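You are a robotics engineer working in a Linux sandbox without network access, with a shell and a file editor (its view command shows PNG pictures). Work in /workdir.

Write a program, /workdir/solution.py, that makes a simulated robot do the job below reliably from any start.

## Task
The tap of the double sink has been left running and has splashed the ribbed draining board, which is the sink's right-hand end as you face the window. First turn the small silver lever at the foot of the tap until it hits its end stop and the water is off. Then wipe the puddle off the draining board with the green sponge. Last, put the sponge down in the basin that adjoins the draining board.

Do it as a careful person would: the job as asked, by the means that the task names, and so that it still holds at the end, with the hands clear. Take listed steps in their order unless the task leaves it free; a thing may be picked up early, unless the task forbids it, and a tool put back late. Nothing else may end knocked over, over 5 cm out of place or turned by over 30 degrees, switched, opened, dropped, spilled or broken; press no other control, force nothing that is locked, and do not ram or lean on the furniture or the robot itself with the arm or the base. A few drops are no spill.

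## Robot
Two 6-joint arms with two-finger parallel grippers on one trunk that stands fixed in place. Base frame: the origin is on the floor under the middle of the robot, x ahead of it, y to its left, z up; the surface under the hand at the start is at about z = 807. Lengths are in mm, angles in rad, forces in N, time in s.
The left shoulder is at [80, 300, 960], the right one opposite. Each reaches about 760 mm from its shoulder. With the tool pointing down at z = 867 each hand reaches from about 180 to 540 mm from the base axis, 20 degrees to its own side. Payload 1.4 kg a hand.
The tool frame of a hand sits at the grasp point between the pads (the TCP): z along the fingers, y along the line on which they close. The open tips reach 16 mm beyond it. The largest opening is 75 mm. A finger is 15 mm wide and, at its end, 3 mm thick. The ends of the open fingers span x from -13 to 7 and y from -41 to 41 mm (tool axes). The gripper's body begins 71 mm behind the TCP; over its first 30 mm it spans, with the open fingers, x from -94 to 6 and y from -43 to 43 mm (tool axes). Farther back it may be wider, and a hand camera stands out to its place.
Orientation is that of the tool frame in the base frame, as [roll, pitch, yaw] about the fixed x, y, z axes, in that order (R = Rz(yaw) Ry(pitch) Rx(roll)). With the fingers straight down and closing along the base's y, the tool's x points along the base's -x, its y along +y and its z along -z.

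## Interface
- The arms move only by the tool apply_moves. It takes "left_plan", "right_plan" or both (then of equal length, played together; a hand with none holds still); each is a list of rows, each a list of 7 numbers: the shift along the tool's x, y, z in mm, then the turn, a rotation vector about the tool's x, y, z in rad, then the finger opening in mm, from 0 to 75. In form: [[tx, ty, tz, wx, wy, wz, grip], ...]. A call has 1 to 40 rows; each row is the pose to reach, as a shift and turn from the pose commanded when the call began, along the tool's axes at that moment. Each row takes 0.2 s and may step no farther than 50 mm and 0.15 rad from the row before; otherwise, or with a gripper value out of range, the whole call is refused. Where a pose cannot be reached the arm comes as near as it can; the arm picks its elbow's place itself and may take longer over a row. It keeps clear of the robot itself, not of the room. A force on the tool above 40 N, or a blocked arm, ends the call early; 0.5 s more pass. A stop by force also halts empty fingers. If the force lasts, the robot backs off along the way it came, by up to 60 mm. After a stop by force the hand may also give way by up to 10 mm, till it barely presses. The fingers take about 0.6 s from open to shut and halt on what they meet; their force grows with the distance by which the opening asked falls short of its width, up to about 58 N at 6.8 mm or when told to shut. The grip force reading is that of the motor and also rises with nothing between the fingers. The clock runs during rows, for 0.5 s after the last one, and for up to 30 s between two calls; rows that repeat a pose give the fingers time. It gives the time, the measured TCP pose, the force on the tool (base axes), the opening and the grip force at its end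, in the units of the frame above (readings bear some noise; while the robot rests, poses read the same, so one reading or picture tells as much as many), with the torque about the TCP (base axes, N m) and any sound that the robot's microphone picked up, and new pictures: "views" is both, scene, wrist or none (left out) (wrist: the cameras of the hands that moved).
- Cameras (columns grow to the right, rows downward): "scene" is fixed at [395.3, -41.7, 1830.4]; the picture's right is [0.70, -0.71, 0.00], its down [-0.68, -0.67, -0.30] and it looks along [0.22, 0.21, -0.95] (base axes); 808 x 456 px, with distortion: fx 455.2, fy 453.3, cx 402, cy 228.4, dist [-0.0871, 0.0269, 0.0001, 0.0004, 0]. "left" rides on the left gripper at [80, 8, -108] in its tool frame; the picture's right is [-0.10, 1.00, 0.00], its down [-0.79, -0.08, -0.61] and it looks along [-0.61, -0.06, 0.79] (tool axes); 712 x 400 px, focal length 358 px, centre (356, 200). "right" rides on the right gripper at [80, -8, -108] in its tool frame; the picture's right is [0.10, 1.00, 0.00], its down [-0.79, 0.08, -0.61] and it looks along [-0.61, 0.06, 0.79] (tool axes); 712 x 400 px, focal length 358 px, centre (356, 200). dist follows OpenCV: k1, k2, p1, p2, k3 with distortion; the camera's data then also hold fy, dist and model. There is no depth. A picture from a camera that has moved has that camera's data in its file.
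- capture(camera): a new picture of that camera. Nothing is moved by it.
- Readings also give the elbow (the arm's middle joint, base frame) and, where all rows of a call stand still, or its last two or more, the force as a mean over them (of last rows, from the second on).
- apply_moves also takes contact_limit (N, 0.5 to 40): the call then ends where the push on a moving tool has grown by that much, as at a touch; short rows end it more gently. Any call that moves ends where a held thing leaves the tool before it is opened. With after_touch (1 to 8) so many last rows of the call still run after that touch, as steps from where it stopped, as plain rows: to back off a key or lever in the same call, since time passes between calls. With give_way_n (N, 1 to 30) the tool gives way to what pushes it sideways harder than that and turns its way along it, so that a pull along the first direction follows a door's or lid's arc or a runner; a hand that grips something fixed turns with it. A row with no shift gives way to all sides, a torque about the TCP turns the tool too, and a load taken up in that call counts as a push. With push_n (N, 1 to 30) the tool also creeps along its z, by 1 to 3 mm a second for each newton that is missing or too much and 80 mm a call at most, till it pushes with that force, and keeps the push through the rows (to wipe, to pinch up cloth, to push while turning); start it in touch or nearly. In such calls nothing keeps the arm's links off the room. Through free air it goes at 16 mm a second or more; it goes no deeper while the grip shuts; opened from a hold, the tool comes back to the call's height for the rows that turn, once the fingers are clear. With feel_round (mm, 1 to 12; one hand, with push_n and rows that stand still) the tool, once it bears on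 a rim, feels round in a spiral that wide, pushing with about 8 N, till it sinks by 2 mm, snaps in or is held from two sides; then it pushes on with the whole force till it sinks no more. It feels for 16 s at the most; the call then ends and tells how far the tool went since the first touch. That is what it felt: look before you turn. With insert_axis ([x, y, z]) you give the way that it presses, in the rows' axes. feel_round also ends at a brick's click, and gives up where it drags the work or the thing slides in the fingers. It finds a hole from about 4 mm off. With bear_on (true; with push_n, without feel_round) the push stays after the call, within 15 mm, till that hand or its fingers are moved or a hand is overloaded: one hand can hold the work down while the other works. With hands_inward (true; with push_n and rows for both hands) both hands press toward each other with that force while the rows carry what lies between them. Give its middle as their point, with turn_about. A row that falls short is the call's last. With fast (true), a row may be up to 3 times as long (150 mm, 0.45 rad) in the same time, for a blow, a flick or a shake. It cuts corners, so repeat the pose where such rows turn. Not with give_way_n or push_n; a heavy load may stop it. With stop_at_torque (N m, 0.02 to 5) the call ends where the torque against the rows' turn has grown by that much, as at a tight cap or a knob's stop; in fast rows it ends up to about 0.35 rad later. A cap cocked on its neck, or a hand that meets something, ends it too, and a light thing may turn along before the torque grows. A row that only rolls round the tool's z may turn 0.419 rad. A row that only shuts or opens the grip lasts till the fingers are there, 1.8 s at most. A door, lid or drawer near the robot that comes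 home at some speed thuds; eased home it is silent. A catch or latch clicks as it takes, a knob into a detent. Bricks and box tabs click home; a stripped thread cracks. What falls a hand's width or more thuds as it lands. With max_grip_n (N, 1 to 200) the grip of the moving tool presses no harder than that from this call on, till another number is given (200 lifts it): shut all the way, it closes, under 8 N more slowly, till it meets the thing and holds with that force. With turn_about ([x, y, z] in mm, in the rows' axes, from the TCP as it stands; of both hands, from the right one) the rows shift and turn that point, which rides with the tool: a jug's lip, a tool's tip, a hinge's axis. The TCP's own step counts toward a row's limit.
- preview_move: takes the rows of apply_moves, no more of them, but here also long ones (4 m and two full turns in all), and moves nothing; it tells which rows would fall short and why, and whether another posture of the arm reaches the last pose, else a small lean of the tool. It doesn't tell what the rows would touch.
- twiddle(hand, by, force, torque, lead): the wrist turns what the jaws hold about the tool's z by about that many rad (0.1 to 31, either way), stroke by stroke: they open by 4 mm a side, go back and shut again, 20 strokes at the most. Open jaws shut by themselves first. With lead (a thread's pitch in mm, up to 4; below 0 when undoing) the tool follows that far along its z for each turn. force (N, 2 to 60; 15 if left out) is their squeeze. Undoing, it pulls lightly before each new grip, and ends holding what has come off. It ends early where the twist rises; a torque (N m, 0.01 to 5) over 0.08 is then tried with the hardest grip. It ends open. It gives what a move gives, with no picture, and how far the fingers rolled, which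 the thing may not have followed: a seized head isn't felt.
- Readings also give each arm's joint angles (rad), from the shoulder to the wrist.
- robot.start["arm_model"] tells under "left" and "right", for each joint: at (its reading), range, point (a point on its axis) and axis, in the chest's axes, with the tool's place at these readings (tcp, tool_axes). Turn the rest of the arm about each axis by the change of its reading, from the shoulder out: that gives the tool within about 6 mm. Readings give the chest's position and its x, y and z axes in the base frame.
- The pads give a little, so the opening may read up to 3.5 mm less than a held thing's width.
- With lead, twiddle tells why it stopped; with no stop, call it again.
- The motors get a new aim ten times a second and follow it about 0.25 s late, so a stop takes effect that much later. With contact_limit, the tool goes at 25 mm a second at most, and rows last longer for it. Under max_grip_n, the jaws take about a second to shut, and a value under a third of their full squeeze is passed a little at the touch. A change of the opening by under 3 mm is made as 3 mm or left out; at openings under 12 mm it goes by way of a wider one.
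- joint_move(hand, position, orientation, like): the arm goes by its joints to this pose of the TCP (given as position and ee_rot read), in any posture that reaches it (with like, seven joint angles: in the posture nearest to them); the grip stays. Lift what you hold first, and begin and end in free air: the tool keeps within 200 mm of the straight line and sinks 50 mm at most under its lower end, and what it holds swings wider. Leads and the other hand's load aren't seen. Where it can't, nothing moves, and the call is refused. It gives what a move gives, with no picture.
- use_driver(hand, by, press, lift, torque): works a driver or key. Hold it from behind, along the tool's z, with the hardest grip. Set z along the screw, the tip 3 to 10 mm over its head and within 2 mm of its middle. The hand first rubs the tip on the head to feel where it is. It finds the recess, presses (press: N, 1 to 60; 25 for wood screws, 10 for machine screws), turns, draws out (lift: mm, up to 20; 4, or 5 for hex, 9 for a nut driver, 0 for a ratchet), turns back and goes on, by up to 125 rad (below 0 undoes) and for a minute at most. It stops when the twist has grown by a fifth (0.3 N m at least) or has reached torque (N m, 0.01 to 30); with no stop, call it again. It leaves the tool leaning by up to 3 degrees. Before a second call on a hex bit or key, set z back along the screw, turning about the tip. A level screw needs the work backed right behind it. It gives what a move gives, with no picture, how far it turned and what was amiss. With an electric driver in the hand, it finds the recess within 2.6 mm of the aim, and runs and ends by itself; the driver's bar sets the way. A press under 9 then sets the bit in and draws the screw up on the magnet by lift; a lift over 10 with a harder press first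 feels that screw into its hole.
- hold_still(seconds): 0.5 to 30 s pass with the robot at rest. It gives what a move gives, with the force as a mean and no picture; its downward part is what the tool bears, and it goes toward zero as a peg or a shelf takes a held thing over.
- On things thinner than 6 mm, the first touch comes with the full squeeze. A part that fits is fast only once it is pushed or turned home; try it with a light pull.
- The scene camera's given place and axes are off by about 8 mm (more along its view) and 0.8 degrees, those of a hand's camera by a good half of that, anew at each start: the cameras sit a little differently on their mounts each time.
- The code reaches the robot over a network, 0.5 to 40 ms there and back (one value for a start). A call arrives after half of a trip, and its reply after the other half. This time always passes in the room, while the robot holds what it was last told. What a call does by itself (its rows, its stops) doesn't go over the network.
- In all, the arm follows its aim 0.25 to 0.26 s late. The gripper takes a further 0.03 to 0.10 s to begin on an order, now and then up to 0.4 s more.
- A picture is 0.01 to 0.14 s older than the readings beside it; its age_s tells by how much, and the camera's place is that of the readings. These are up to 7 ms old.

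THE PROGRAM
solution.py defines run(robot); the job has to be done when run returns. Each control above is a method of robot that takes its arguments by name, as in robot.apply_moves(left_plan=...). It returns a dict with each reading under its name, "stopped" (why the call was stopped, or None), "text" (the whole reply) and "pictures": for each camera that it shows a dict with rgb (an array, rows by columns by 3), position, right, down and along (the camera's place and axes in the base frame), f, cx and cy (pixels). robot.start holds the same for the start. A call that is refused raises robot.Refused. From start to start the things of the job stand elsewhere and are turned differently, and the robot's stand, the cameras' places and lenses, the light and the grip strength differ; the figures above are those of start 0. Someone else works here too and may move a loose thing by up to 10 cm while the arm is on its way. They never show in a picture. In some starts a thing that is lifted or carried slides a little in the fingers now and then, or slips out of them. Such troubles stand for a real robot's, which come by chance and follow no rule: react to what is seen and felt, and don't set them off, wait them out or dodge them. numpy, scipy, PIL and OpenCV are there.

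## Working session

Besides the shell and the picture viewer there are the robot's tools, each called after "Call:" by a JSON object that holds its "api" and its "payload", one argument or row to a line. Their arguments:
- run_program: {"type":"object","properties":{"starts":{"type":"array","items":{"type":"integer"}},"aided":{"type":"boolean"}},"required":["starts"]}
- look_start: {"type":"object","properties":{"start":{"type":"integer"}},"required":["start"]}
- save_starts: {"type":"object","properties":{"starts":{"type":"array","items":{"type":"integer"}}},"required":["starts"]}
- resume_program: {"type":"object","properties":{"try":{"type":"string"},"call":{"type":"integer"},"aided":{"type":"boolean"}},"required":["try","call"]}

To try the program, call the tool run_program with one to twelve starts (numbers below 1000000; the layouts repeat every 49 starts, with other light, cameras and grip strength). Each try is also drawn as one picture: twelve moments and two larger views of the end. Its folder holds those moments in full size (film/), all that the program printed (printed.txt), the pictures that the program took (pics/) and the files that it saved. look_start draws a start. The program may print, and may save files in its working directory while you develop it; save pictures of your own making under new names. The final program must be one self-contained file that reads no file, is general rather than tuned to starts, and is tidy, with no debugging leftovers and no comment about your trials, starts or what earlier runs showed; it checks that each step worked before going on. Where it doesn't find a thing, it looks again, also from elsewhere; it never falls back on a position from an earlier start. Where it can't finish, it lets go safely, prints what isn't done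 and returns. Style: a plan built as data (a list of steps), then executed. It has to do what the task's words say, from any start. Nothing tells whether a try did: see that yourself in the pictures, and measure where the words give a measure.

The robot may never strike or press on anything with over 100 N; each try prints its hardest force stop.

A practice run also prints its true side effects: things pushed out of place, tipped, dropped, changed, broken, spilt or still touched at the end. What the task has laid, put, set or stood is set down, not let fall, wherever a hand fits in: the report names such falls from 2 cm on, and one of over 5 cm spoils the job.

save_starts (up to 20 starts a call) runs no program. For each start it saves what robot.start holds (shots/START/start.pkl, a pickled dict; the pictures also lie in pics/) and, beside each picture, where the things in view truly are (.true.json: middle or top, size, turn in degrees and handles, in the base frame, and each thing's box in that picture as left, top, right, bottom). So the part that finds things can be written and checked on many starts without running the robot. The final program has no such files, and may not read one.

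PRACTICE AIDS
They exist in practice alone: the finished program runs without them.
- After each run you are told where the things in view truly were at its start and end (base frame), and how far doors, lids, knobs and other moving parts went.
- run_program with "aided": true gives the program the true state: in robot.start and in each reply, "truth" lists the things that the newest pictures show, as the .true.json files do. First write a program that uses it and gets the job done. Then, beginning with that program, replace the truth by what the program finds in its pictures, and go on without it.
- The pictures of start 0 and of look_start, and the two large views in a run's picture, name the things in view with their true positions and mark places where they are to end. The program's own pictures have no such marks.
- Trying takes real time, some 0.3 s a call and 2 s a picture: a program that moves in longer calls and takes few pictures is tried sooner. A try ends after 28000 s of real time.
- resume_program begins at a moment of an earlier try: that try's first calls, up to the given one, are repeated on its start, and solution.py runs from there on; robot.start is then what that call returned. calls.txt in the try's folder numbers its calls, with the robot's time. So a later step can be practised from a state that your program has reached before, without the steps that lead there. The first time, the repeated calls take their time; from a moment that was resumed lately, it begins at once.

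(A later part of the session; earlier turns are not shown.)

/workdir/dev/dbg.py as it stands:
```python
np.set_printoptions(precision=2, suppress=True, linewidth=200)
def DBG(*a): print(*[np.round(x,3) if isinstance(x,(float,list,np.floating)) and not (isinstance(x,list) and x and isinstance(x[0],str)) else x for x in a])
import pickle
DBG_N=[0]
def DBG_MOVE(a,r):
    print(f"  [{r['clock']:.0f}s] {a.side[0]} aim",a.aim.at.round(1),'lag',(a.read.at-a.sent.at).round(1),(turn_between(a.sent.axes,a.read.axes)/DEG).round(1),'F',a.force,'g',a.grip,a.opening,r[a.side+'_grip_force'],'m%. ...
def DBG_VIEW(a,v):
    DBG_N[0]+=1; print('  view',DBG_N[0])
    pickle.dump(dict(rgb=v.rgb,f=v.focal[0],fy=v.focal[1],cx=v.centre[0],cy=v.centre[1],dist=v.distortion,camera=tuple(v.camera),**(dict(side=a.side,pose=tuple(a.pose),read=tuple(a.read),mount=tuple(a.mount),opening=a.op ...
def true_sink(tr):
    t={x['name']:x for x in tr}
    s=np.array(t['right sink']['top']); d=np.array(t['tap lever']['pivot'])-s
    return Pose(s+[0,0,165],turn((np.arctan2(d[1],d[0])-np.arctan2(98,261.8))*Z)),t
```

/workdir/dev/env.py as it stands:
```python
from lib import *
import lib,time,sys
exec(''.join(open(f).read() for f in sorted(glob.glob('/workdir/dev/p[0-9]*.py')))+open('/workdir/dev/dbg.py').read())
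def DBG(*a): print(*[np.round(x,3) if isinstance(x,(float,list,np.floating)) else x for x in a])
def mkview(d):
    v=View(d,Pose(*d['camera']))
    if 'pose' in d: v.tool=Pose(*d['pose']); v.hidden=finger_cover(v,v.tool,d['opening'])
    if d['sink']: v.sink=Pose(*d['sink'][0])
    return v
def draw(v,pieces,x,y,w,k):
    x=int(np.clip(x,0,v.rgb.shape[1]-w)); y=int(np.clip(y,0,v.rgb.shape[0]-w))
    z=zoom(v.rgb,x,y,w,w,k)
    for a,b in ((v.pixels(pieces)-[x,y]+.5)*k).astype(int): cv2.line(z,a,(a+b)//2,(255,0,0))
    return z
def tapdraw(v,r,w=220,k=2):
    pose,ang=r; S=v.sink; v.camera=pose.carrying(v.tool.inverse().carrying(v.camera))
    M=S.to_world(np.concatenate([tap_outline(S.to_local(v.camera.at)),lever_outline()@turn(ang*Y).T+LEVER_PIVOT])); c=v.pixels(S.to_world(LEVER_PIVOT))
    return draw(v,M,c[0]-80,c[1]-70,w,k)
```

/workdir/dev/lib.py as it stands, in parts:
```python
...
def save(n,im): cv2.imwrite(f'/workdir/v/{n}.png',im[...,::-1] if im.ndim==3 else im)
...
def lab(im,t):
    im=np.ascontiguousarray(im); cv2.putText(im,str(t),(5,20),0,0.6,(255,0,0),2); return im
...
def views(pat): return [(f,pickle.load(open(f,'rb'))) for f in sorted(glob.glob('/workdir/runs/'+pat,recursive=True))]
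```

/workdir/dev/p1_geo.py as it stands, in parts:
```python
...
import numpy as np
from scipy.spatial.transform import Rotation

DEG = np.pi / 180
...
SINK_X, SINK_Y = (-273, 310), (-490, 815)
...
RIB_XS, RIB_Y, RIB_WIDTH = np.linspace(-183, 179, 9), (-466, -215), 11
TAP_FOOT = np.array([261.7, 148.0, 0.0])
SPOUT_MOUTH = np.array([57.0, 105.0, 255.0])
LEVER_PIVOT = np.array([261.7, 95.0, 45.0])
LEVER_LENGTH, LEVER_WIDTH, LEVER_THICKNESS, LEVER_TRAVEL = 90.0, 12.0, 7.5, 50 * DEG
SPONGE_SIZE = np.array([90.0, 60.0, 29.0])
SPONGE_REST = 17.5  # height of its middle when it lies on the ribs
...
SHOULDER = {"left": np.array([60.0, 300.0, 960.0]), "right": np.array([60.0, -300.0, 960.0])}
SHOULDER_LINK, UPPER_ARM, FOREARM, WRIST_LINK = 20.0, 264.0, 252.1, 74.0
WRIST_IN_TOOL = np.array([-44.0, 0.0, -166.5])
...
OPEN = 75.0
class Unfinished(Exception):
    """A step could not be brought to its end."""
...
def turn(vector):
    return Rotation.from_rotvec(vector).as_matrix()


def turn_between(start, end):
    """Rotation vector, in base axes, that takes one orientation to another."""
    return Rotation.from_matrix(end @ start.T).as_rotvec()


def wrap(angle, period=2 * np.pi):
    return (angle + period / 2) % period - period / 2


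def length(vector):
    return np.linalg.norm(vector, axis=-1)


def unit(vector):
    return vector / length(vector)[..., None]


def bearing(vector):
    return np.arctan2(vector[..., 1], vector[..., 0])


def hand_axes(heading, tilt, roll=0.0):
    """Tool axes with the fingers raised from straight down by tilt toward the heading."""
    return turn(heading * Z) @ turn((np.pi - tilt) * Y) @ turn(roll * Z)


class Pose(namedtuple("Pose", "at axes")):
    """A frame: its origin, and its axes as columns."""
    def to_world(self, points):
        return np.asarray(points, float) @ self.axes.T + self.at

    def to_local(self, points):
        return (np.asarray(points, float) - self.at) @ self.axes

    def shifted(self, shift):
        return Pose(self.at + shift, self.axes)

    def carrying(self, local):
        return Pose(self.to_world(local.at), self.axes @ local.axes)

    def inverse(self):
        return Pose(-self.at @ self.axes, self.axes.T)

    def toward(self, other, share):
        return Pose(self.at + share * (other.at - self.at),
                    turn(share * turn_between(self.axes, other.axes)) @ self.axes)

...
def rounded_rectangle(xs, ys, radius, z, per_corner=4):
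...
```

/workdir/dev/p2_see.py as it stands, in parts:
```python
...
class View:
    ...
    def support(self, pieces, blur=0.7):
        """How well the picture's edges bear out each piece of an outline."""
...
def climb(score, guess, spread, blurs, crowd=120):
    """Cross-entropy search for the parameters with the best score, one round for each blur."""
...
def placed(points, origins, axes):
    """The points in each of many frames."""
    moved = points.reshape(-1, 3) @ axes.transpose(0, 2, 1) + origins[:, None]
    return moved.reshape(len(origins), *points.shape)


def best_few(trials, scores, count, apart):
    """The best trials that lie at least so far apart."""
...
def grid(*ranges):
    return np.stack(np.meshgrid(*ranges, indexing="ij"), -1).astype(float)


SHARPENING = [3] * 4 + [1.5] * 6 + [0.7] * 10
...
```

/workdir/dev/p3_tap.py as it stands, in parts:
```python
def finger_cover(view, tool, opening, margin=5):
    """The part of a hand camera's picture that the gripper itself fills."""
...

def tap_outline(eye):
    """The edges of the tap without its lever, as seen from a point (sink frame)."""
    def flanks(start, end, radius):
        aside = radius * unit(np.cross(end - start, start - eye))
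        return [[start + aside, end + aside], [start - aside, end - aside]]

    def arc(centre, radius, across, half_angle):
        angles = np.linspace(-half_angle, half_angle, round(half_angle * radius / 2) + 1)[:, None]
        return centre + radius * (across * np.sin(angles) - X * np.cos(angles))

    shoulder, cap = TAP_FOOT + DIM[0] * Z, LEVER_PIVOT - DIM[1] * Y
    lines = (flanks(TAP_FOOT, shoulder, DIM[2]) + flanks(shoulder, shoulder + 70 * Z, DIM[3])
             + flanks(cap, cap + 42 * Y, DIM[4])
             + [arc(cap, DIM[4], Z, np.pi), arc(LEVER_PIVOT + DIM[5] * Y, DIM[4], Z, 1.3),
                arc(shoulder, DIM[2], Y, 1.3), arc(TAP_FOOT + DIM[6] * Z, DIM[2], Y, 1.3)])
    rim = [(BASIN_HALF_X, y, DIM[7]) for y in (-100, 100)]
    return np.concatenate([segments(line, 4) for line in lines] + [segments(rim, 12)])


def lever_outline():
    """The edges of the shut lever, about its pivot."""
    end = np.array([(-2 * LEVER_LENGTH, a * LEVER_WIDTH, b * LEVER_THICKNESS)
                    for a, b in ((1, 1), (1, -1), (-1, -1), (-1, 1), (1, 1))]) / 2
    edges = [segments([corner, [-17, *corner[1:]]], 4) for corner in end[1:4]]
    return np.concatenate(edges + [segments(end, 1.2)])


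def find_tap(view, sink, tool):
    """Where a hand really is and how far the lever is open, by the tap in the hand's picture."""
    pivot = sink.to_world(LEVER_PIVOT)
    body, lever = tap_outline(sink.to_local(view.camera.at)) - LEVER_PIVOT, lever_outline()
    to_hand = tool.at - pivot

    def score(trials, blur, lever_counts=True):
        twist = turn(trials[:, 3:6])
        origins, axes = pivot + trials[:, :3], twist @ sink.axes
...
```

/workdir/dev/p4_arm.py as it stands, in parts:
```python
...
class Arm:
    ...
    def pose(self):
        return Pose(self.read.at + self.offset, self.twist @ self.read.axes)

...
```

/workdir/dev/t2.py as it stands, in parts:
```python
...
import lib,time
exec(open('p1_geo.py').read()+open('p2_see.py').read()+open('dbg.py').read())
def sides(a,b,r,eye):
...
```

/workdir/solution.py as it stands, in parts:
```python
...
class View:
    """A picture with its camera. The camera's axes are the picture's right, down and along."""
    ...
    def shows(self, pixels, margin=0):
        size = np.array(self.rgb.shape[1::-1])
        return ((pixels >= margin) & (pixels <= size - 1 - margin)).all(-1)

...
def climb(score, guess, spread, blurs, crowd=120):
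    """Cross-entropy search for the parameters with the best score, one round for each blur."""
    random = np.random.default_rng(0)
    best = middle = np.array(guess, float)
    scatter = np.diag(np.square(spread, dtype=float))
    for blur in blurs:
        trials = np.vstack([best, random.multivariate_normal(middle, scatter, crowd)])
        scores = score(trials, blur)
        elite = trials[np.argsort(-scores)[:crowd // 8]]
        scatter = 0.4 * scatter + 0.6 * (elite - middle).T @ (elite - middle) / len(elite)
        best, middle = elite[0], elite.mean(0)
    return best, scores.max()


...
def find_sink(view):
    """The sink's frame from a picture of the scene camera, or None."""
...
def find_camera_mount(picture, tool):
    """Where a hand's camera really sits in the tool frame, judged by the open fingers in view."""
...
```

View /workdir/v/a.png

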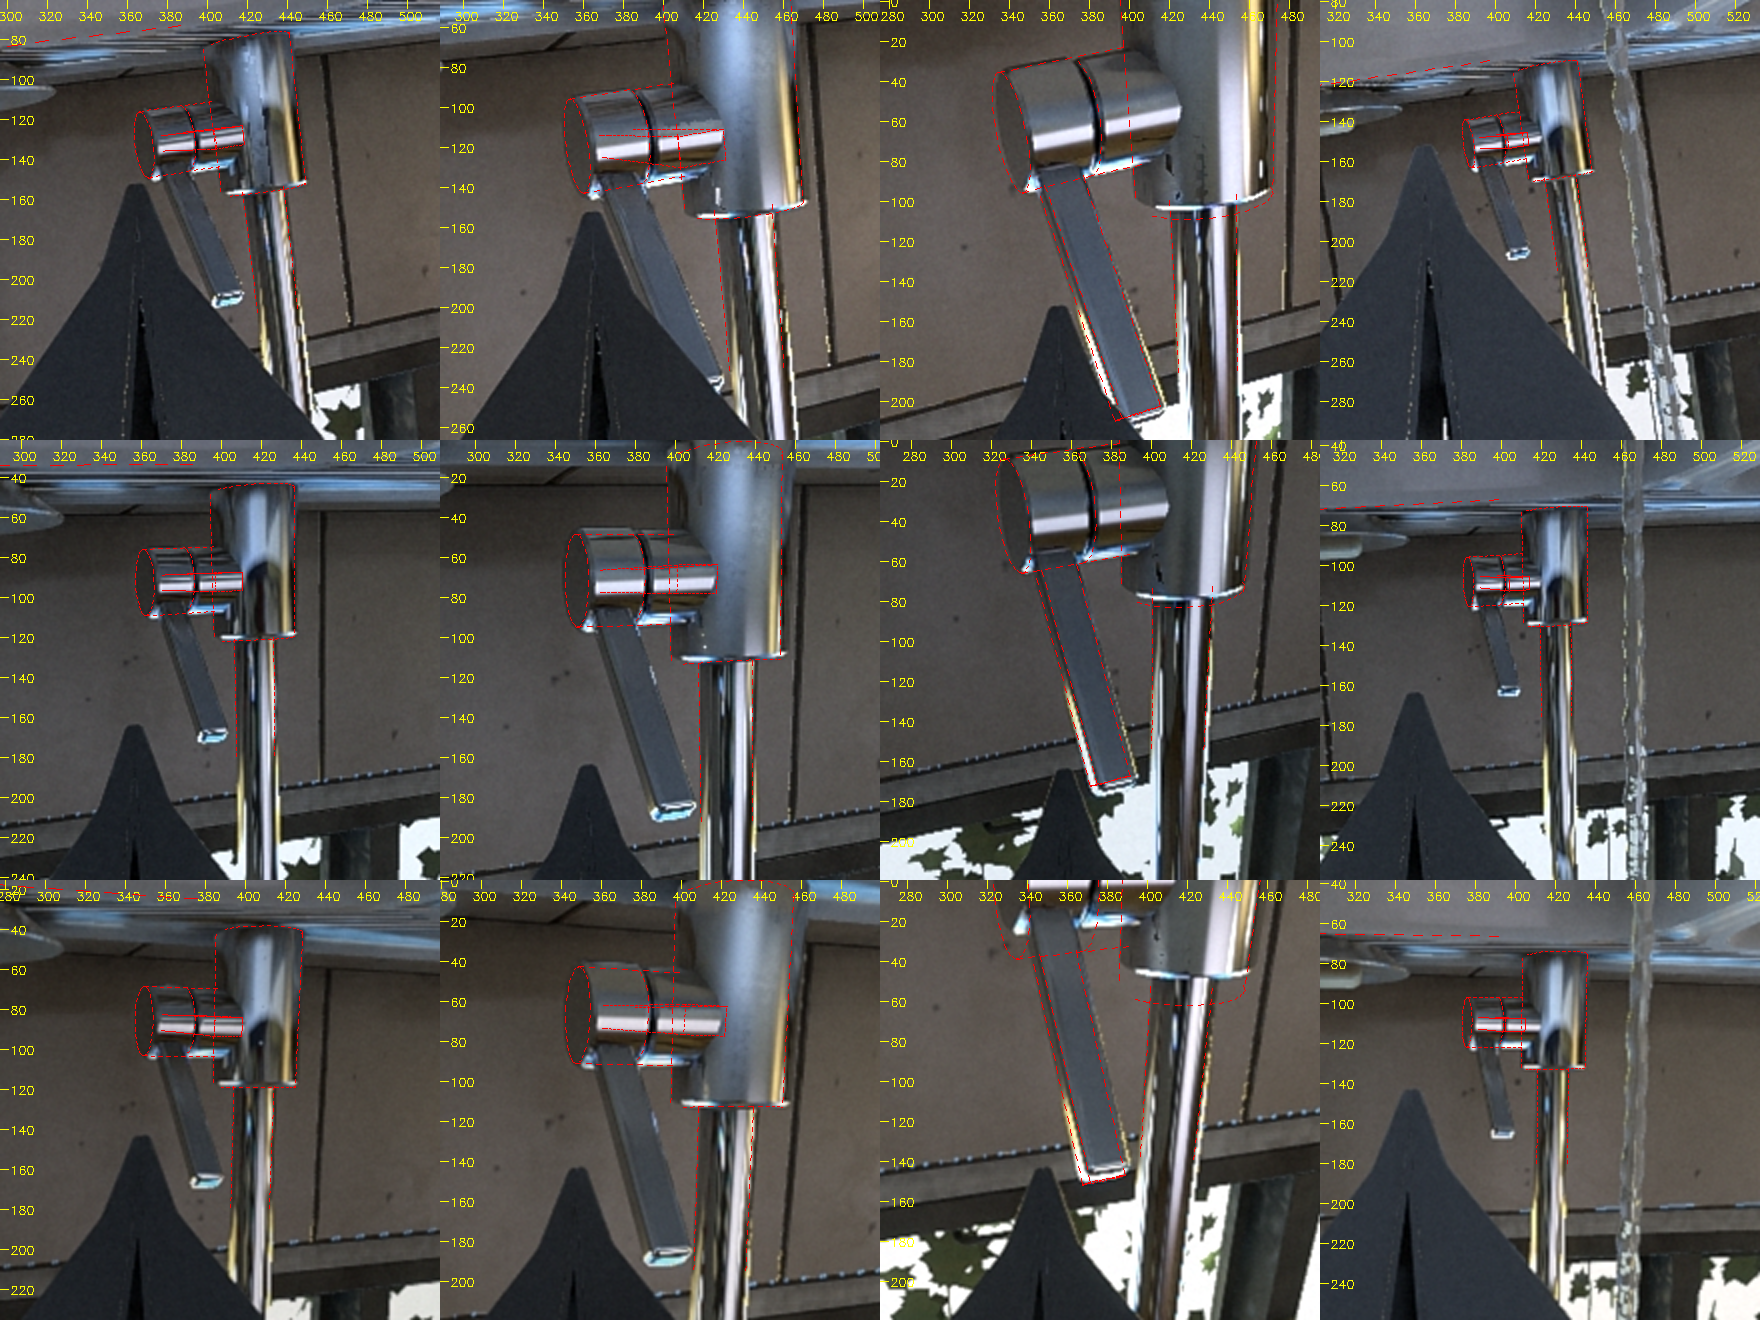

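```bash
cd /workdir/dev; python3 - <<'E'
s=open('p3_tap.py').read()
a=s.index('def find_tap')
s=s[:a]+'''def find_tap(view, sink):
    """How far the tap is from where a hand's camera expects it, and its lever's angle; or None."""
    pivot = sink.to_world(LEVER_PIVOT)
    body, lever = tap_outline(sink.to_local(view.camera.at)) - LEVER_PIVOT, lever_outline()
    distance = length(pivot - view.camera.at)

    def score(trials, blur, lever_counts=True):
        origins, axes = pivot + trials[:, :3], turn(trials[:, 4:]) @ sink.axes
        total = view.support(placed(body, origins, axes), blur).sum(1)
        if lever_counts:
            bar = placed(lever, origins, axes @ turn(trials[:, 3:4] * Y))
            clear_of_hub = bar[..., 0, 2] > origins[:, 2:] + HUB_RADIUS
            total += (view.support(bar, blur) * clear_of_hub).sum(1)
        return total / len(body) - 0.005 * length(trials[:, 4:] / (0.5 * DEG)) ** 2

    across = np.linspace(-1, 1, 61) * (40 + 0.08 * distance)
    shifts = grid(across, across, np.array([-0.07, 0, 0.07]) * distance).reshape(-1, 3)
    trials = np.pad(shifts @ view.camera.axes.T, ((0, 0), (0, 4)))
    scores = np.concatenate([score(part, 1.5, False) for part in np.array_split(trials, 20)])
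    fits = []
    for guess in best_few(trials, scores, 4, 8):
        angles = guess + np.outer(np.arange(0, 60, 2) * DEG, np.eye(7)[3])
        guess = angles[score(angles, 1.5).argmax()]
        fits.append(climb(score, guess, [8, 4, 3, 2 * DEG] + [0.4 * DEG] * 3, SHARPENING[4:], 240))
    best, quality = max(fits, key=lambda fit: fit[1])
    DBG('tap', best[:3], best[3:] / DEG, [f[1] for f in fits], quality)
    return (best[:3], best[3]) if quality > 0.2 else None


'''
s=s.replace('def tap_outline','''def find_lean(view, sink):
    """The turn that sets a hand's camera right: most long straight edges run along the sink's axes."""
    grey = cv2.cvtColor((16 * np.sqrt(view.rgb, dtype=float)).astype(np.uint8), cv2.COLOR_RGB2GRAY)
    lines = cv2.createLineSegmentDetector().detect(grey)[0]
    ends = np.zeros((0, 2, 2)) if lines is None else lines.reshape(-1, 2, 2)
    column, row = np.clip(ends.mean(1), 0, np.array(grey.shape[::-1]) - 1).astype(int).T
    sizes = length(ends[:, 1] - ends[:, 0])
    usable = (sizes > 30) & ~view.hidden[row, column]
    ends, sizes = ends[usable], sizes[usable]
    rays = unit(np.insert((ends - view.centre) / view.focal, 2, 1, axis=-1)) @ view.camera.axes.T
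    normals = unit(np.cross(rays[:, 0], rays[:, 1]))
    foreshortening = np.sqrt(1.01 - (unit(rays.sum(1)) @ sink.axes) ** 2)

    def score(trials, blur):
        misses = (np.abs(normals @ turn(-trials) @ sink.axes) / foreshortening).min(-1)
        tolerance = blur * (0.4 * DEG + 0.6 / sizes)
        return (sizes / (1 + (misses / tolerance) ** 2)).sum(1) - 12 * length(trials / (4 * DEG)) ** 2

    best, quality = climb(score, np.zeros(3), [4 * DEG] * 3, SHARPENING, 400)
    DBG('lean', best / DEG, quality, sizes.sum())
    return turn(best)


def tap_outline''')
open('p3_tap.py','w').write(s)
s=open('p1_geo.py').read().replace("LEVER_PIVOT =","HUB_RADIUS = 17.0\nLEVER_PIVOT =");open('p1_geo.py','w').write(s)
s=open('env.py').read()
s=s.replace("pose,ang=r; S=v.sink; v.camera=pose.carrying(v.tool.inverse().carrying(v.camera))","sh,ang=r; S=v.sink; v.camera=v.camera.shifted(-sh)")
s+='''def level(v):
    R=find_lean(v,v.sink); t=Pose(v.tool.at,R@v.tool.axes); v.camera=t.carrying(v.tool.inverse().carrying(v.camera)); v.tool=t
'''
open('env.py','w').write(s)
E
cat > t3.py <<'E'
exec(open('env.py').read())
DIM=[78,10,22.5,11,17,12,-1,-3]
ims=[];VV=[];log=[];DBG=lambda *a:log.append(a)
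for f,d in views('006*/view*.pkl'):
    v=mkview(d); log.clear(); level(v); r=find_tap(v,v.sink)
    print(f[14:],log[0][1].round(1),round(log[0][2]),round(log[0][3]),'|',-log[1][1].round(1),log[1][2].round(1),np.array(log[1][3]))
    if r: ims.append(tapdraw(v,r)); VV.append((v,r[1]))
save('a',lib.grid(ims[:4]+ims[16:20],4))
E
python3 t3.py
```

```text
006_start0/view001.pkl [ 2.3  5.7 -1.3] 5310 7103 | [ -9.3  -0.6 -19. ] [51.6 -0.5  0.1  0.2] [0.33 0.33 0.23 0.23]
006_start0/view002.pkl [ 1.4  6.  -1.4] 5620 8316 | [-11.6  -4.4 -21.1] [51.3 -0.2  0.1  0.3] [0.32 0.32 0.26 0.32]
006_start0/view003.pkl [ 1.7  6.  -1.1] 6308 7565 | [  4.1  -2.1 -24.3] [53.1 -0.3 -0.1  0.2] [0.34 0.34 0.3  0.34]
006_start0/view004.pkl [ 3.   5.2 -1.3] 3871 5168 | [-16.3   7.3 -18.5] [48.9 -0.1 -0.1  0.2] [0.34 0.34 0.34 0.26]
006_start1/view001.pkl [ 1.4  5.6 -0.3] 4361 6416 | [  0.7   2.8 -21. ] [53.5 -0.5  0.3  0. ] [0.34 0.34 0.22 0.22]
006_start1/view002.pkl [ 0.4  6.  -0.6] 4351 7470 | [ -2.5  -1.6 -23.1] [12.2 -0.4 -0.1  0.1] [0.28 0.29 0.27 0.24]
006_start1/view003.pkl [ 0.8  5.9 -0.8] 6386 7635 | [ 10.3  -0.  -26.9] [54.2 -0.2 -0.1  0. ] [0.33 0.33 0.26 0.3 ]
006_start1/view004.pkl [2.7 5.  0.1] 3546 4640 | [ -8.4   5.4 -19.9] [53.5 -0.4 -0.1  0. ] [0.31 0.31 0.25 0.25]
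006_start23/view001.pkl [-1.6 -1.9  0.3] 6499 8476 | [-21.6  -7.2   6.7] [50.8 -0.2  0.4  0.3] [0.44 0.28 0.28 0.26]
006_start23/view002.pkl [-1.6 -1.8  0.6] 6254 7923 | [-13.3  -6.7   6.3] [52.   0.2  0.2  0.2] [0.42 0.24 0.38 0.42]
006_start23/view003.pkl [-1.9 -1.7  0.3] 6328 7847 | [-9.4 -4.8  4.3] [53.4  0.4  0.  -0.5] [0.37 0.37 0.18 0.18]
006_start23/view004.pkl [-1.6 -1.8  1. ] 5048 7067 | [-25.5  -5.1   6.3] [56.2 -0.3 -0.2  0. ] [0.38 0.38 0.32 0.38]
006_start36/view001.pkl [ 1.5  2.7 -0.5] 4993 7241 | [ -8.3  -1.3 -10.9] [53.1 -0.4  0.3 -0.1] [0.36 0.3  0.32 0.23]
006_start36/view002.pkl [ 1.   3.  -0.2] 6362 9739 | [ -3.4  -1.7 -13.1] [52.8 -0.2  0.5 -0.2] [0.38 0.38 0.37 0.25]
006_start36/view003.pkl [ 1.   3.  -0.1] 6346 7895 | [  6.6  -0.5 -12.9] [53.   0.2  0.3 -0.4] [0.4  0.4  0.36 0.23]
006_start36/view004.pkl [ 1.8  2.4 -0.3] 4408 5797 | [-19.3   3.  -10.8] [54.7 -0.2 -0.4  0.4] [0.32 0.32 0.24 0.23]
006_start44/view001.pkl [-4.3 -2.5  1.8] 4855 6345 | [-13.3  -6.    3. ] [52.4 -0.3  0.3 -0.2] [0.39 0.29 0.29 0.39]
006_start44/view002.pkl [-4.5 -2.6  1.4] 4494 5621 | [ 0.5 -3.5  1.9] [52.4 -0.   0.2 -0.2] [0.39 0.39 0.21 0.19]
006_start44/view003.pkl [-4.8 -2.8  0.1] 5363 6594 | [-7.8 -9.4 -8.4] [50.5  0.1  0.2 -0.2] [0.28 0.29 0.15 0.3 ]
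006_start44/view004.pkl [-4.3 -2.1  2.3] 3619 5448 | [-11.7  -2.6   3.2] [54.8 -0.6  0.1  0.1] [0.4  0.41 0.32 0.35]
006_start47/view001.pkl [-0.8 -1.  -0.6] 5685 7804 | [-14.8  -6.2   2.7] [53.3 -0.5  0.3  0.1] [0.4  0.32 0.27 0.24]
006_start47/view002.pkl [-0.6 -1.2 -0.8] 5652 7234 | [-6.6 -2.6  2.7] [53.3 -0.2 -0.  -0.3] [0.39 0.39 0.34 0.19]
006_start47/view003.pkl [-0.3 -1.5 -0.7] 5639 6993 | [-7.3 -0.2  1.7] [53.2  0.4  0.1 -0.3] [0.33 0.33 0.22 0.21]
006_start47/view004.pkl [-0.8 -1.  -0.5] 4104 5676 | [-20.3  -3.9   0.7] [52.2 -0.3  0.1 -0. ] [0.35 0.35 0.24 0.34]
```

View /workdir/v/a.png

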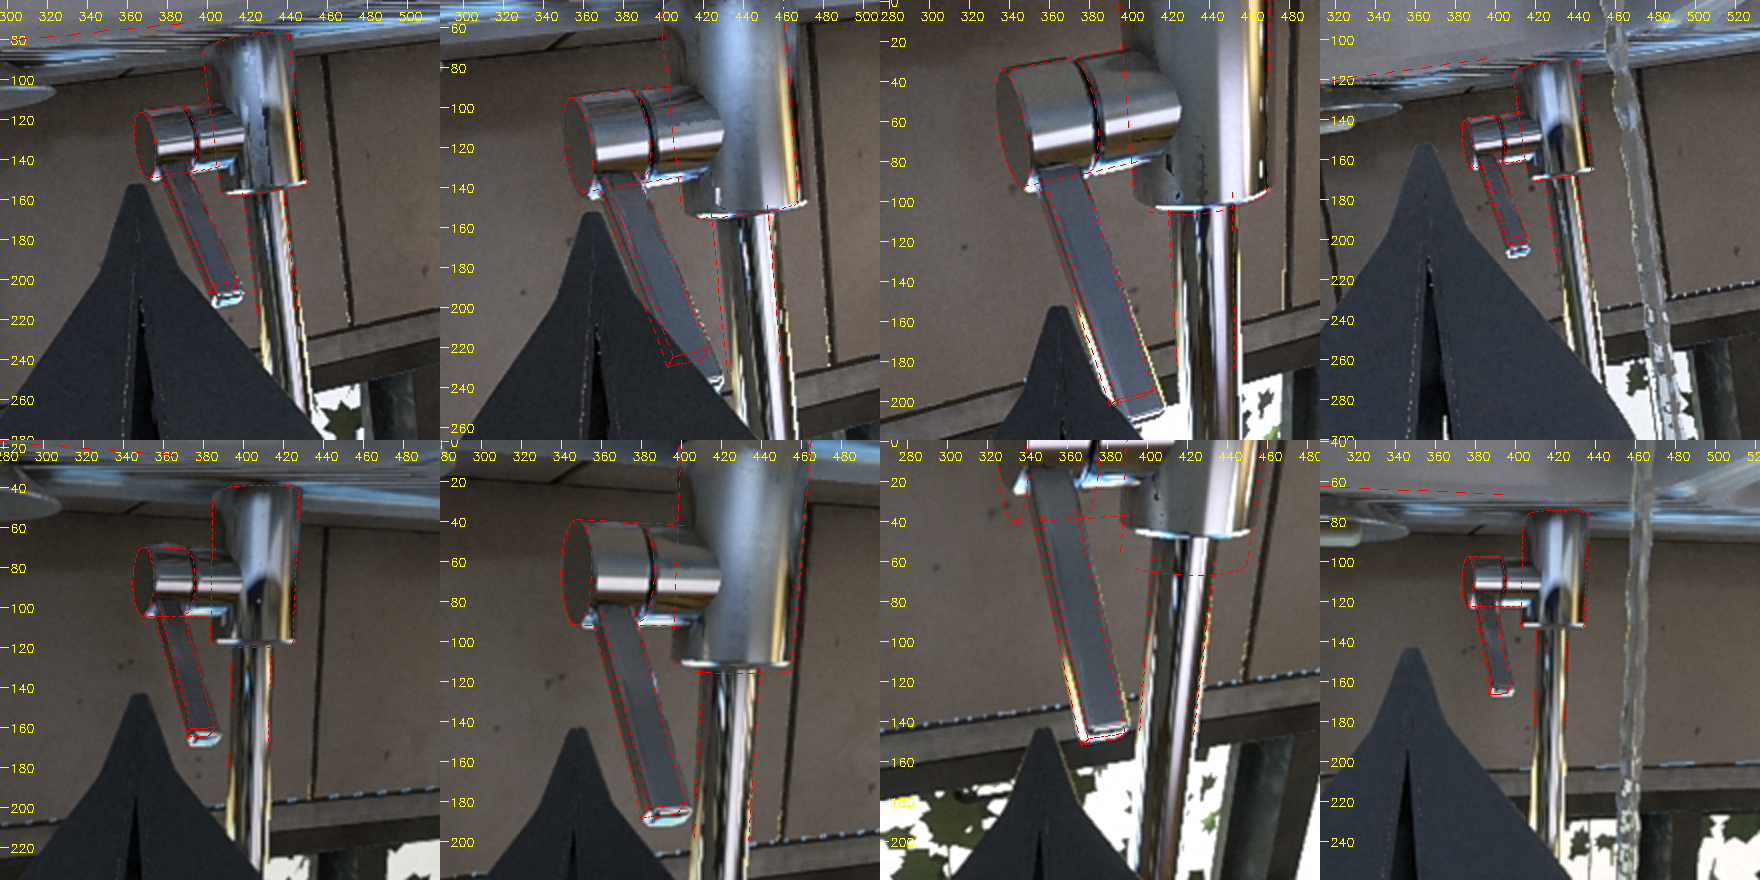

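```bash
cd /workdir/dev; cat > t4.py <<'E'
exec(open('env.py').read())
DIM=[76,10,22,11,16,11.5,0,-3]; LEVER_LENGTH=92
DBG=lambda *a:0; VV=[]
for f,d in views('006*/view*.pkl'):
    if f.endswith('4.pkl') or ('44' in f and f.endswith('3.pkl')): continue
    v=mkview(d); level(v); r=find_tap(v,v.sink); VV.append([v,r[0]])
def ev(p):
    global DIM,LEVER_LENGTH,LEVER_WIDTH,LEVER_THICKNESS
    DIM=p[:8]; LEVER_LENGTH,LEVER_WIDTH,LEVER_THICKNESS=p[8:]; Q=[];B=[]
    for v,s in VV:
        M=v.sink.to_world(np.concatenate([tap_outline(v.sink.to_local(v.camera.at)),lever_outline()@turn(50*DEG*Y).T+LEVER_PIVOT]))
        b,q=climb(lambda t,bl:v.support(M+t[:,None,None],bl).mean(1),s,[5,2,1.5],[1.5]*2+[.7]*7,64); Q.append(q);B.append(b)
    return np.mean(Q),B
p=np.array(DIM+[92,12,7.]); q,B=ev(p); print(q)
for st in(1.5,1,.5,.5):
    for k in range(11):
        for e in(st,-st):
            p2=p.copy(); p2[k]+=e; q2,B2=ev(p2)
            if q2>q: p,q,B=p2,q2,B2; break
        for x,b in zip(VV,B): x[1]=b
    print(p,q,-np.array(B)[:,0].round())
E
time python3 t4.py
```

```text
0.25232854
[76.   8.5 22.  11.  16.  11.5 -1.5 -1.5 92.  12.   7. ] 0.26048568 [ -2. -16.  14.   2. -11.  17. -13.  -5.  -9.  -6.  -2.   5.  -9.   2.  -9.  -2.  -7.]
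[76.   9.5 22.  11.  16.  11.5 -0.5 -0.5 92.  12.   6. ] 0.2651356 [ -1.   2.  12.   7.  -4.  14. -13.  -8. -10.  -4.  -1.   4.  -7.  -4.  -9.  -4.  -9.]
[75.5  9.  22.  11.  16.  11.5  0.   0.  92.  12.   6.5] 0.26970565 [  1.   4.  11.   7.   9.  15. -16.  -7.  -9.  -0.   0.   5.  -7.  -4.  -9.  -4.  -7.]
[75.5  9.  22.  10.5 16.  11.5 -0.5  0.5 91.5 12.   6.5] 0.27091154 [  0.   6.  13.   8.   9.  16. -14.  -7.  -9.  -3.   3.   5.  -6.  -3.  -7.  -2.  -5.]
real	1m13.885s
user	1m12.518s
sys	0m0.502s
```

```bash
cd /workdir/dev; python3 - <<'E'
s=open('p3_tap.py').read()
for k,v in zip(range(8),['FOOT_HEIGHT','9','FOOT_RADIUS','SPOUT_RADIUS','HUB_RADIUS','11.5','0','0']): s=s.replace(f'DIM[{k}]',v)
s=s.replace('TAP_FOOT + 0 * Z','TAP_FOOT')
s+='''def green_mask(view):
    red, green, blue = cv2.GaussianBlur(view.rgb.astype(np.float32), (0, 0), 0.8).transpose(2, 0, 1) + 4
    mask = ((green > 1.3 * red) & (green > 1.08 * blue)).astype(np.uint8)
    mask = cv2.morphologyEx(mask, cv2.MORPH_OPEN, np.ones((3, 3), np.uint8))
    return cv2.morphologyEx(mask, cv2.MORPH_CLOSE, np.ones((5, 5), np.uint8))


def sponge_silhouette(view, sponge):
    x, y, z = SPONGE_SIZE / 2
    ring = rounded_rectangle((-x, x), (-y, y), 8, z)
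    corners = view.pixels(sponge.to_world(np.vstack([ring, ring * [1, 1, -1]])))
    return corners[cv2.convexHull(corners.astype(np.float32), returnPoints=False)[:, 0]]


def fit_sponge(view, mask, guess, height_doubt):
    """The lying sponge whose silhouette best matches a mask, and the overlap of the two."""
    contours = cv2.findContours(mask, cv2.RETR_EXTERNAL, cv2.CHAIN_APPROX_NONE)[0]
    border = np.concatenate(contours)[:, 0]
    border = border[::len(border) // 200 + 1]
    free = view.shows(border, 2) & ~view.hidden[border[:, 1], border[:, 0]]

    def pose_of(change):
        return Pose(guess.at + change[:3], turn(change[3] * DEG * Z) @ guess.axes)

    def misfit(change):
        corners = sponge_silhouette(view, pose_of(change))
        normals = unit(np.roll(corners, -1, 0) - corners)[:, ::-1] * [1, -1]
        outside = (border @ normals.T - (corners * normals).sum(1)).max(1) + 0.5
        return np.r_[np.where(free, outside, np.maximum(outside, 0)) / 2, change[:3] / [60, 60, height_doubt]]

    fits = [least_squares(misfit, [0.1, 0.1, 0.1, spin], loss="soft_l1", x_scale=10, max_nfev=40)
            for spin in (1, 45, 90, -45)]
    best = min(fits, key=lambda fit: fit.cost)
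    sponge = pose_of(least_squares(misfit, best.x, loss="cauchy", max_nfev=20).x)
    drawn = cv2.fillConvexPoly(np.zeros_like(mask), np.rint(sponge_silhouette(view, sponge)).astype(np.int32), 1)
    return sponge, (drawn & mask)[~view.hidden].sum() / max((drawn | mask)[~view.hidden].sum(), 1)


def find_sponge(view, sink, height_doubt, level=0.0):
    """The sponge lying at a level of the sink, and how well it matches; or None and 0."""
    count, labels, stats, _ = cv2.connectedComponentsWithStats(green_mask(view))
    places = sink.to_world(grid(np.arange(*SINK_X, 4), np.arange(-650, 200, 4), [level + SPONGE_REST])[:, :, 0])
    pixels = view.pixels(places)
    column, row = np.rint(pixels * view.shows(pixels)[..., None]).astype(int).transpose(2, 0, 1)
    below = labels[row, column] * view.shows(pixels)
    areas = stats[:, cv2.CC_STAT_AREA] * (np.bincount(below.ravel(), minlength=count) > 20)
    areas[0] = 0
    if areas.max() < 150:
        return None, 0.0
    mask = (labels == areas.argmax()).astype(np.uint8)
    middle = np.argwhere(mask).mean(0)[::-1]
    nearest = places.reshape(-1, 3)[length(pixels - middle).argmin()]
    return fit_sponge(view, mask, Pose(nearest, sink.axes), height_doubt)


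'''
open('p3_tap.py','w').write(s)
s=open('p1_geo.py').read().replace("HUB_RADIUS = 17.0\n","FOOT_HEIGHT, FOOT_RADIUS, SPOUT_RADIUS, HUB_RADIUS = 76.0, 22.0, 10.7, 16.0\n").replace("90.0, 12.0, 7.5","92.0, 12.0, 6.5").replace("from scipy.spatial","from scipy.optimize import least_squares\nfrom scipy.spatial");open('p1_geo.py','w').write(s)
E
cat > p4_arm.py <<'E'
# ---------------------------------------------------------------- the arms

def wrist_joints(side, pose):
    """The axes of the wrist's pitch, swing and roll joints at a pose, and a point on each."""
    centre, fingers = pose.to_world(WRIST_IN_TOOL), pose.axes[:, 2]
    out = unit((centre - SHOULDER[side])[:2])
    across = np.array([-out[1], out[0], 0])
    link = unit(fingers - (fingers @ across) * across)
    swing = np.array([out[0] * link[2], out[1] * link[2], -out @ link[:2]])
    return np.array([across, swing, fingers]), np.array([centre - WRIST_LINK * link, centre, centre])


def reach_margin(side, pose):
    """How far, roughly in mm, the arm stays from its limits at this pose; below 0 it falls short."""
    (across, swing, fingers), (wrist, centre, _) = wrist_joints(side, pose)
    outward = np.array([across[1], -across[0], 0])
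    out, up = (wrist - SHOULDER[side]) @ outward - SHOULDER_LINK, wrist[2] - SHOULDER[side][2]
    span = np.hypot(out, up)
    bend = np.arccos(np.clip((span ** 2 - UPPER_ARM ** 2 - FOREARM ** 2) / (2 * UPPER_ARM * FOREARM), -1, 1))
    forearm = np.arctan2(out, up) + np.arctan2(UPPER_ARM * np.sin(bend), FOREARM + UPPER_ARM * np.cos(bend))
    pitch = wrap(np.arctan2((centre - wrist) @ outward, centre[2] - wrist[2]) - forearm)
    roll = np.arctan2(swing @ pose.axes[:, 1], swing @ pose.axes[:, 0])
    spare = min(1.53 - abs(pitch), 1.53 - abs(np.arcsin(fingers @ across)), 2.05 - abs(roll), 2.8 - bend)
    return min(UPPER_ARM + FOREARM - 3 - span, 100 * spare)


class Arm:
    """One arm, moved by poses in the room.

    The hand is not quite where the motors say. What its camera finds out about that is kept as
    slack in the three wrist joints and an offset; they turn a pose as read into one in the room.
    """

    def __init__(self, robot, side):
        self.robot, self.side = robot, side
        self.slack, self.offset = np.zeros(3), np.zeros(3)
        self.mount = None
        self._note(robot.start)
        self.sent, self.grip = self.read, OPEN

    def _note(self, reply):
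        angles = reply[f"{self.side}_ee_rot"]
        self.read = Pose(np.array(reply[f"{self.side}_position"], float),
                         Rotation.from_euler("xyz", angles).as_matrix())
        self.force = np.array(reply[f"{self.side}_contact_force"], float)
        self.opening = reply[f"{self.side}_opening"]

    def in_room(self, pose):
        axes, points = wrist_joints(self.side, pose)
        for bend, point in zip(turn(axes * self.slack[:, None])[::-1], points[::-1]):
            pose = Pose(point + bend @ (pose.at - point), bend @ pose.axes)
        return pose.shifted(self.offset)

    def command_for(self, pose):
        command = pose
        for _ in range(2):
            command = pose.carrying(self.in_room(command).inverse().carrying(command))
        return command

    @property
    def pose(self):
        return self.in_room(self.read)

    @property
    def aim(self):
        return self.in_room(self.sent)

    def margin(self, *poses):
        return min(reach_margin(self.side, self.command_for(pose)) for pose in poses)

    def picture(self):
        reply = self.robot.capture(camera=self.side)
        DBG_TRUTH(reply)
        return reply["pictures"][self.side]

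    def look(self, sink, doubt=1.5 * DEG):
        """A view from the hand's camera, after its straight edges have corrected the wrist's slack."""
        view = View(self.picture(), self.pose.carrying(self.mount))
        view.hidden = finger_cover(view, self.pose, self.opening)
        if doubt:
            axes, _ = wrist_joints(self.side, self.read)
            self.slack = self.slack + np.linalg.solve(axes.T, find_lean(view, sink, doubt))
            DBG('slack', self.slack / DEG)
            view.camera = self.pose.carrying(self.mount)
        DBG_VIEW(self, view)
        return view

    def move(self, *poses, grip=None, step=30.0, rest=1, **options):
        """Goes through the poses on straight lines. False if the robot stopped on the way."""
        self.grip = self.grip if grip is None else grip
        path, last = [], self.sent
        for goal in map(self.command_for, poses):
            rows = max(length(goal.at - last.at) / step, length(turn_between(last.axes, goal.axes)) / 0.11)
            path += [last.toward(goal, share) for share in np.linspace(0, 1, int(rows) + 2)[1:]]
            last = goal
        path = [self._within_reach(pose) for pose in path + [last] * rest]
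        for first in range(0, len(path), 40):
            part = path[first:first + 40]
            local = [self.sent.inverse().carrying(pose) for pose in part]
            plan = [np.r_[at, Rotation.from_matrix(axes).as_rotvec(), self.grip].tolist() for at, axes in local]
            reply = self.robot.apply_moves(**{f"{self.side}_plan": plan}, **options)
            self._note(reply)
            self.sent = self._stop_on([self.sent] + part) if reply["stopped"] else part[-1]
            DBG_MOVE(self, reply)
            if reply["stopped"]:
                return False
        return True

    def settle(self, pose, within=1.5):
        """Takes out the lag that the joints' friction leaves after a move in free air."""
        for _ in range(3):
            lag = pose.at - self.pose.at
            if length(lag) < within or length(lag) > 25:
                return
            self.move(self.aim.shifted(lag))

    def _stop_on(self, path):
        """After a stop, the command lies on the path, as far along as the tool got."""
        places = [a.toward(b, share) for a, b in zip(path, path[1:]) for share in np.linspace(0, 1, 9)]
        return min(places, key=lambda place: length(place.at - self.read.at)
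                   + 20 * np.abs(place.axes - self.read.axes).max())

    def _within_reach(self, pose):
        """A row that fell short would lose track of the command, so it is drawn in beforehand."""
        inward = unit((SHOULDER[self.side] - pose.at) * [1, 1, 0])
        for distance in range(30):
            if reach_margin(self.side, pose.shifted(distance * inward)) > 0:
                if distance: DBG('  drawn in', distance)
                return pose.shifted(distance * inward)
        raise Unfinished(f"the {self.side} arm can't reach a place on its way")


E
python3 - <<'E'
s=open('p3_tap.py').read()
s=s.replace("def find_lean(view, sink):","def find_lean(view, sink, doubt):").replace("trials / (4 * DEG)) ** 2","trials / doubt) ** 2").replace("[4 * DEG] * 3, SHARPENING, 400)","[doubt] * 3, SHARPENING, 400)").replace("    return turn(best)\n","    return best\n")
open('p3_tap.py','w').write(s)
E
cat > dbg.py <<'E'
import pickle
np.set_printoptions(precision=1, suppress=True, linewidth=200)
DBG_N=[0]; DBG_T={}
def DBG(*a):
    with open('log.txt','a') as f: print(*[round(float(x),3) if isinstance(x,(float,np.floating)) else [round(float(y),2) for y in x] if isinstance(x,list) else x for x in a],file=f)
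def DBG_TRUTH(r):
    for t in r.get('truth') or []:
        s=None
        if t['name']=='tap lever': s=t['now']
        if t['name']=='sponge':
            k=np.array(t['corners']); e=sorted([k[1]-k[0],k[2]-k[1]],key=lambda v:np.hypot(*v[:2])); s=(t['centre'],round(wrap(bearing(e[1]),np.pi)/DEG),t['top_z'],[round(np.hypot(*v[:2])) for v in e])
        if s is not None and DBG_T.get(t['name'])!=s: DBG_T[t['name']]=s; DBG('  TRUE',t['name'],s)
def DBG_MOVE(a,r):
    extra=[l for l in r['text'].split('\n') if not l.startswith(('left','right','chest','clock','stopped'))]
    DBG(f"  [{r['clock']:.0f}s] {a.side[0]} at",a.pose.at,'lag',a.read.at-a.sent.at,'F',a.force,'g',round(a.grip),a.opening,r[a.side+'_grip_force'],'m%.0f'%reach_margin(a.side,a.sent),(r['stopped'] or '')[:90],*extra)
def DBG_VIEW(a,v):
    DBG_N[0]+=1; DBG('  view',DBG_N[0],a.side if a else 'scene')
    pickle.dump(dict(rgb=v.rgb,f=v.focal[0],fy=v.focal[1],cx=v.centre[0],cy=v.centre[1],dist=v.distortion,camera=tuple(v.camera),**(dict(side=a.side,pose=tuple(a.pose),read=tuple(a.read),mount=tuple(a.mount),opening=a.opening) if a else dict(side='scene')),sink=DBG_N[1:]),open(f'view{DBG_N[0]:03d}.pkl','wb'))
E
cat > x2.py <<'E'
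def scene(robot):
    r=robot.capture(camera='scene'); DBG_TRUTH(r); v=View(r['pictures']['scene']); DBG_VIEW(None,v); return v
def run(robot):
    S=find_sink(View(robot.start['pictures']['scene'])); DBG_N.append(tuple(S))
    L=Arm(robot,'left'); R=Arm(robot,'right')
    for a in(L,R): a.mount=find_camera_mount(robot.start['pictures'][a.side],a.read)
    P=lambda x,y,z,h,t,r=0:S.carrying(Pose(np.array([x,y,z],float),hand_axes(h*DEG,t*DEG,r*DEG)))
    L.move(L.aim.shifted(40*Z),P(-70,-10,110,10,55),P(20,0,100,20,62),grip=0)
    sh,ang=find_tap(L.look(S,4*DEG),S); L.offset-=sh
    L.move(P(135,45,90,20,68)); sh,ang=find_tap(L.look(S),S); L.offset-=sh
    ax=hand_axes(20*DEG,86*DEG)
    def on(a): return S.carrying(Pose(LEVER_PIVOT+turn(a*Y)@[-LEVER_LENGTH,0,LEVER_THICKNESS/2]-ax@[6.5,0,-10],ax))
    top=on(LEVER_TRAVEL).shifted(14*Z)
    L.move(top.shifted(-55*top.axes[:,2]),top,step=15); L.settle(top); L.look(S,0)
    trim=L.aim.at-top.at; z=L.aim.at[2]
    for k in range(16):
        z-=8; h=L.pose.at[2]-on(0).at[2]
        a=np.arcsin(np.clip((h-6)/LEVER_LENGTH,0,np.sin(LEVER_TRAVEL))); p=on(a).shifted(trim); p.at[2]=z
        L.move(p,step=4,rest=0); DBG('h',L.pose.at[2]-on(0).at[2],turn_between(L.sent.axes,L.read.axes)/DEG)
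        if k%2: L.look(S,0)
    L.move(L.pose.shifted(25*Z),step=10)
    L.move(P(120,45,90,20,68)); L.look(S); L.move(P(20,0,100,20,62)); L.look(S); L.move(P(-100,50,110,10,55))
    R.move(R.aim.shifted(40*Z),Pose(np.array([400,-380,980.]),hand_axes(0,60*DEG))); R.look(S,4*DEG)
    sp,q=find_sponge(scene(robot),S,1); DBG('scene sponge',sp.at,sp.heading/DEG,q)
    def G(sp): return Pose(sp.at+3*Z,hand_axes(wrap(sp.heading,np.pi),30*DEG))
    for up in(70,40):
        R.move(G(sp).shifted(up*Z)); s2,q=find_sponge(R.look(S),S,15); DBG('hand sponge',s2.at,s2.heading/DEG,q); R.offset+=sp.at-s2.at; sp=Pose(sp.at,s2.axes)
    R.move(G(sp).shifted(35*Z)); R.settle(G(sp).shifted(35*Z)); R.move(R.aim.shifted(-35*Z),step=8); R.look(S,0)
    for g in(56,50,44): R.move(grip=g,rest=2); R.look(S,0)
    R.move(R.aim.shifted(40*Z)); R.look(S,0)
    W=lambda x,y,z:Pose(S.to_world([x,y,SPONGE_REST+3+z]),hand_axes(20*DEG,30*DEG))
    R.move(W(-100,-340,40)); 
    for z in (8,0,-6,-12): R.move(W(-100,-340,z),step=6)
    R.look(S,0)
    R.move(W(-100,-225,-12),step=10); R.look(S,0); R.move(W(-100,-340,-12),step=10); R.move(W(-100,-340,50)); R.look(S,0); R.move(W(-150,-480,60)); scene(robot)
E
cat p[0-9]*.py dbg.py x2.py > ../solution.py
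cat > mv.py <<'E'
import sys
from lib import *
n=int(sys.argv[1]); w=min(712,1800//n); V=[x for a in sys.argv[2:] for x in views(a+'.pkl')]
save('a',grid([lab(cv2.resize(v['rgb'],(w,w*400//712),interpolation=3),f.split('/')[3].split('start')[-1]+':'+f[-7:-4]) for f,v in V],n))
E
```

```text
(no output)
```

Call:
{"api": "run_program", "payload": {
  "starts": [35],
  "aided": true
}}

```text
start 35: the program ran to its end; ended at 78 s after 71 calls; force stops 0; side effects: sponge is still touched; picture: runs/007_start35/film.png
truly, at the start (base frame, mm): tap lever middle [830.0, 352.0, 903.0], turned to 50.0 degrees (shut 0.0, open 50.0); sponge middle [552.0, -151.0, 859.0]; right sink top [591.0, 233.0, 678.0], turned -174.0 degrees; swivel spout middle [757.0, 380.0, 1093.0], turned to 0.0 degrees (shut -50.0, open 30.0)
truly, at the end (base frame, mm): tap lever middle [829.0, 352.0, 902.0], turned to 46.7 degrees (shut 0.0, open 50.0); sponge middle [484.0, -256.0, 909.0]; right sink top [591.0, 233.0, 678.0], turned -174.0 degrees; swivel spout middle [757.0, 380.0, 1093.0], turned to 0.0 degrees (shut -50.0, open 30.0); soap bar middle [853.0, 241.0, 856.0], turned -169.0 degrees; soap dish middle [853.0, 241.0, 851.0], turned -174.0 degrees
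truly, parts that move: tap lever turns from 0 (shut) to 50 (open) degrees: 50 at the start, 46.7 to 50 on the way, 46.7 at the end; swivel spout turns from -50 (shut) to 30 (open) degrees: 0 at the start, 0 to 0 on the way, 0 at the end
```

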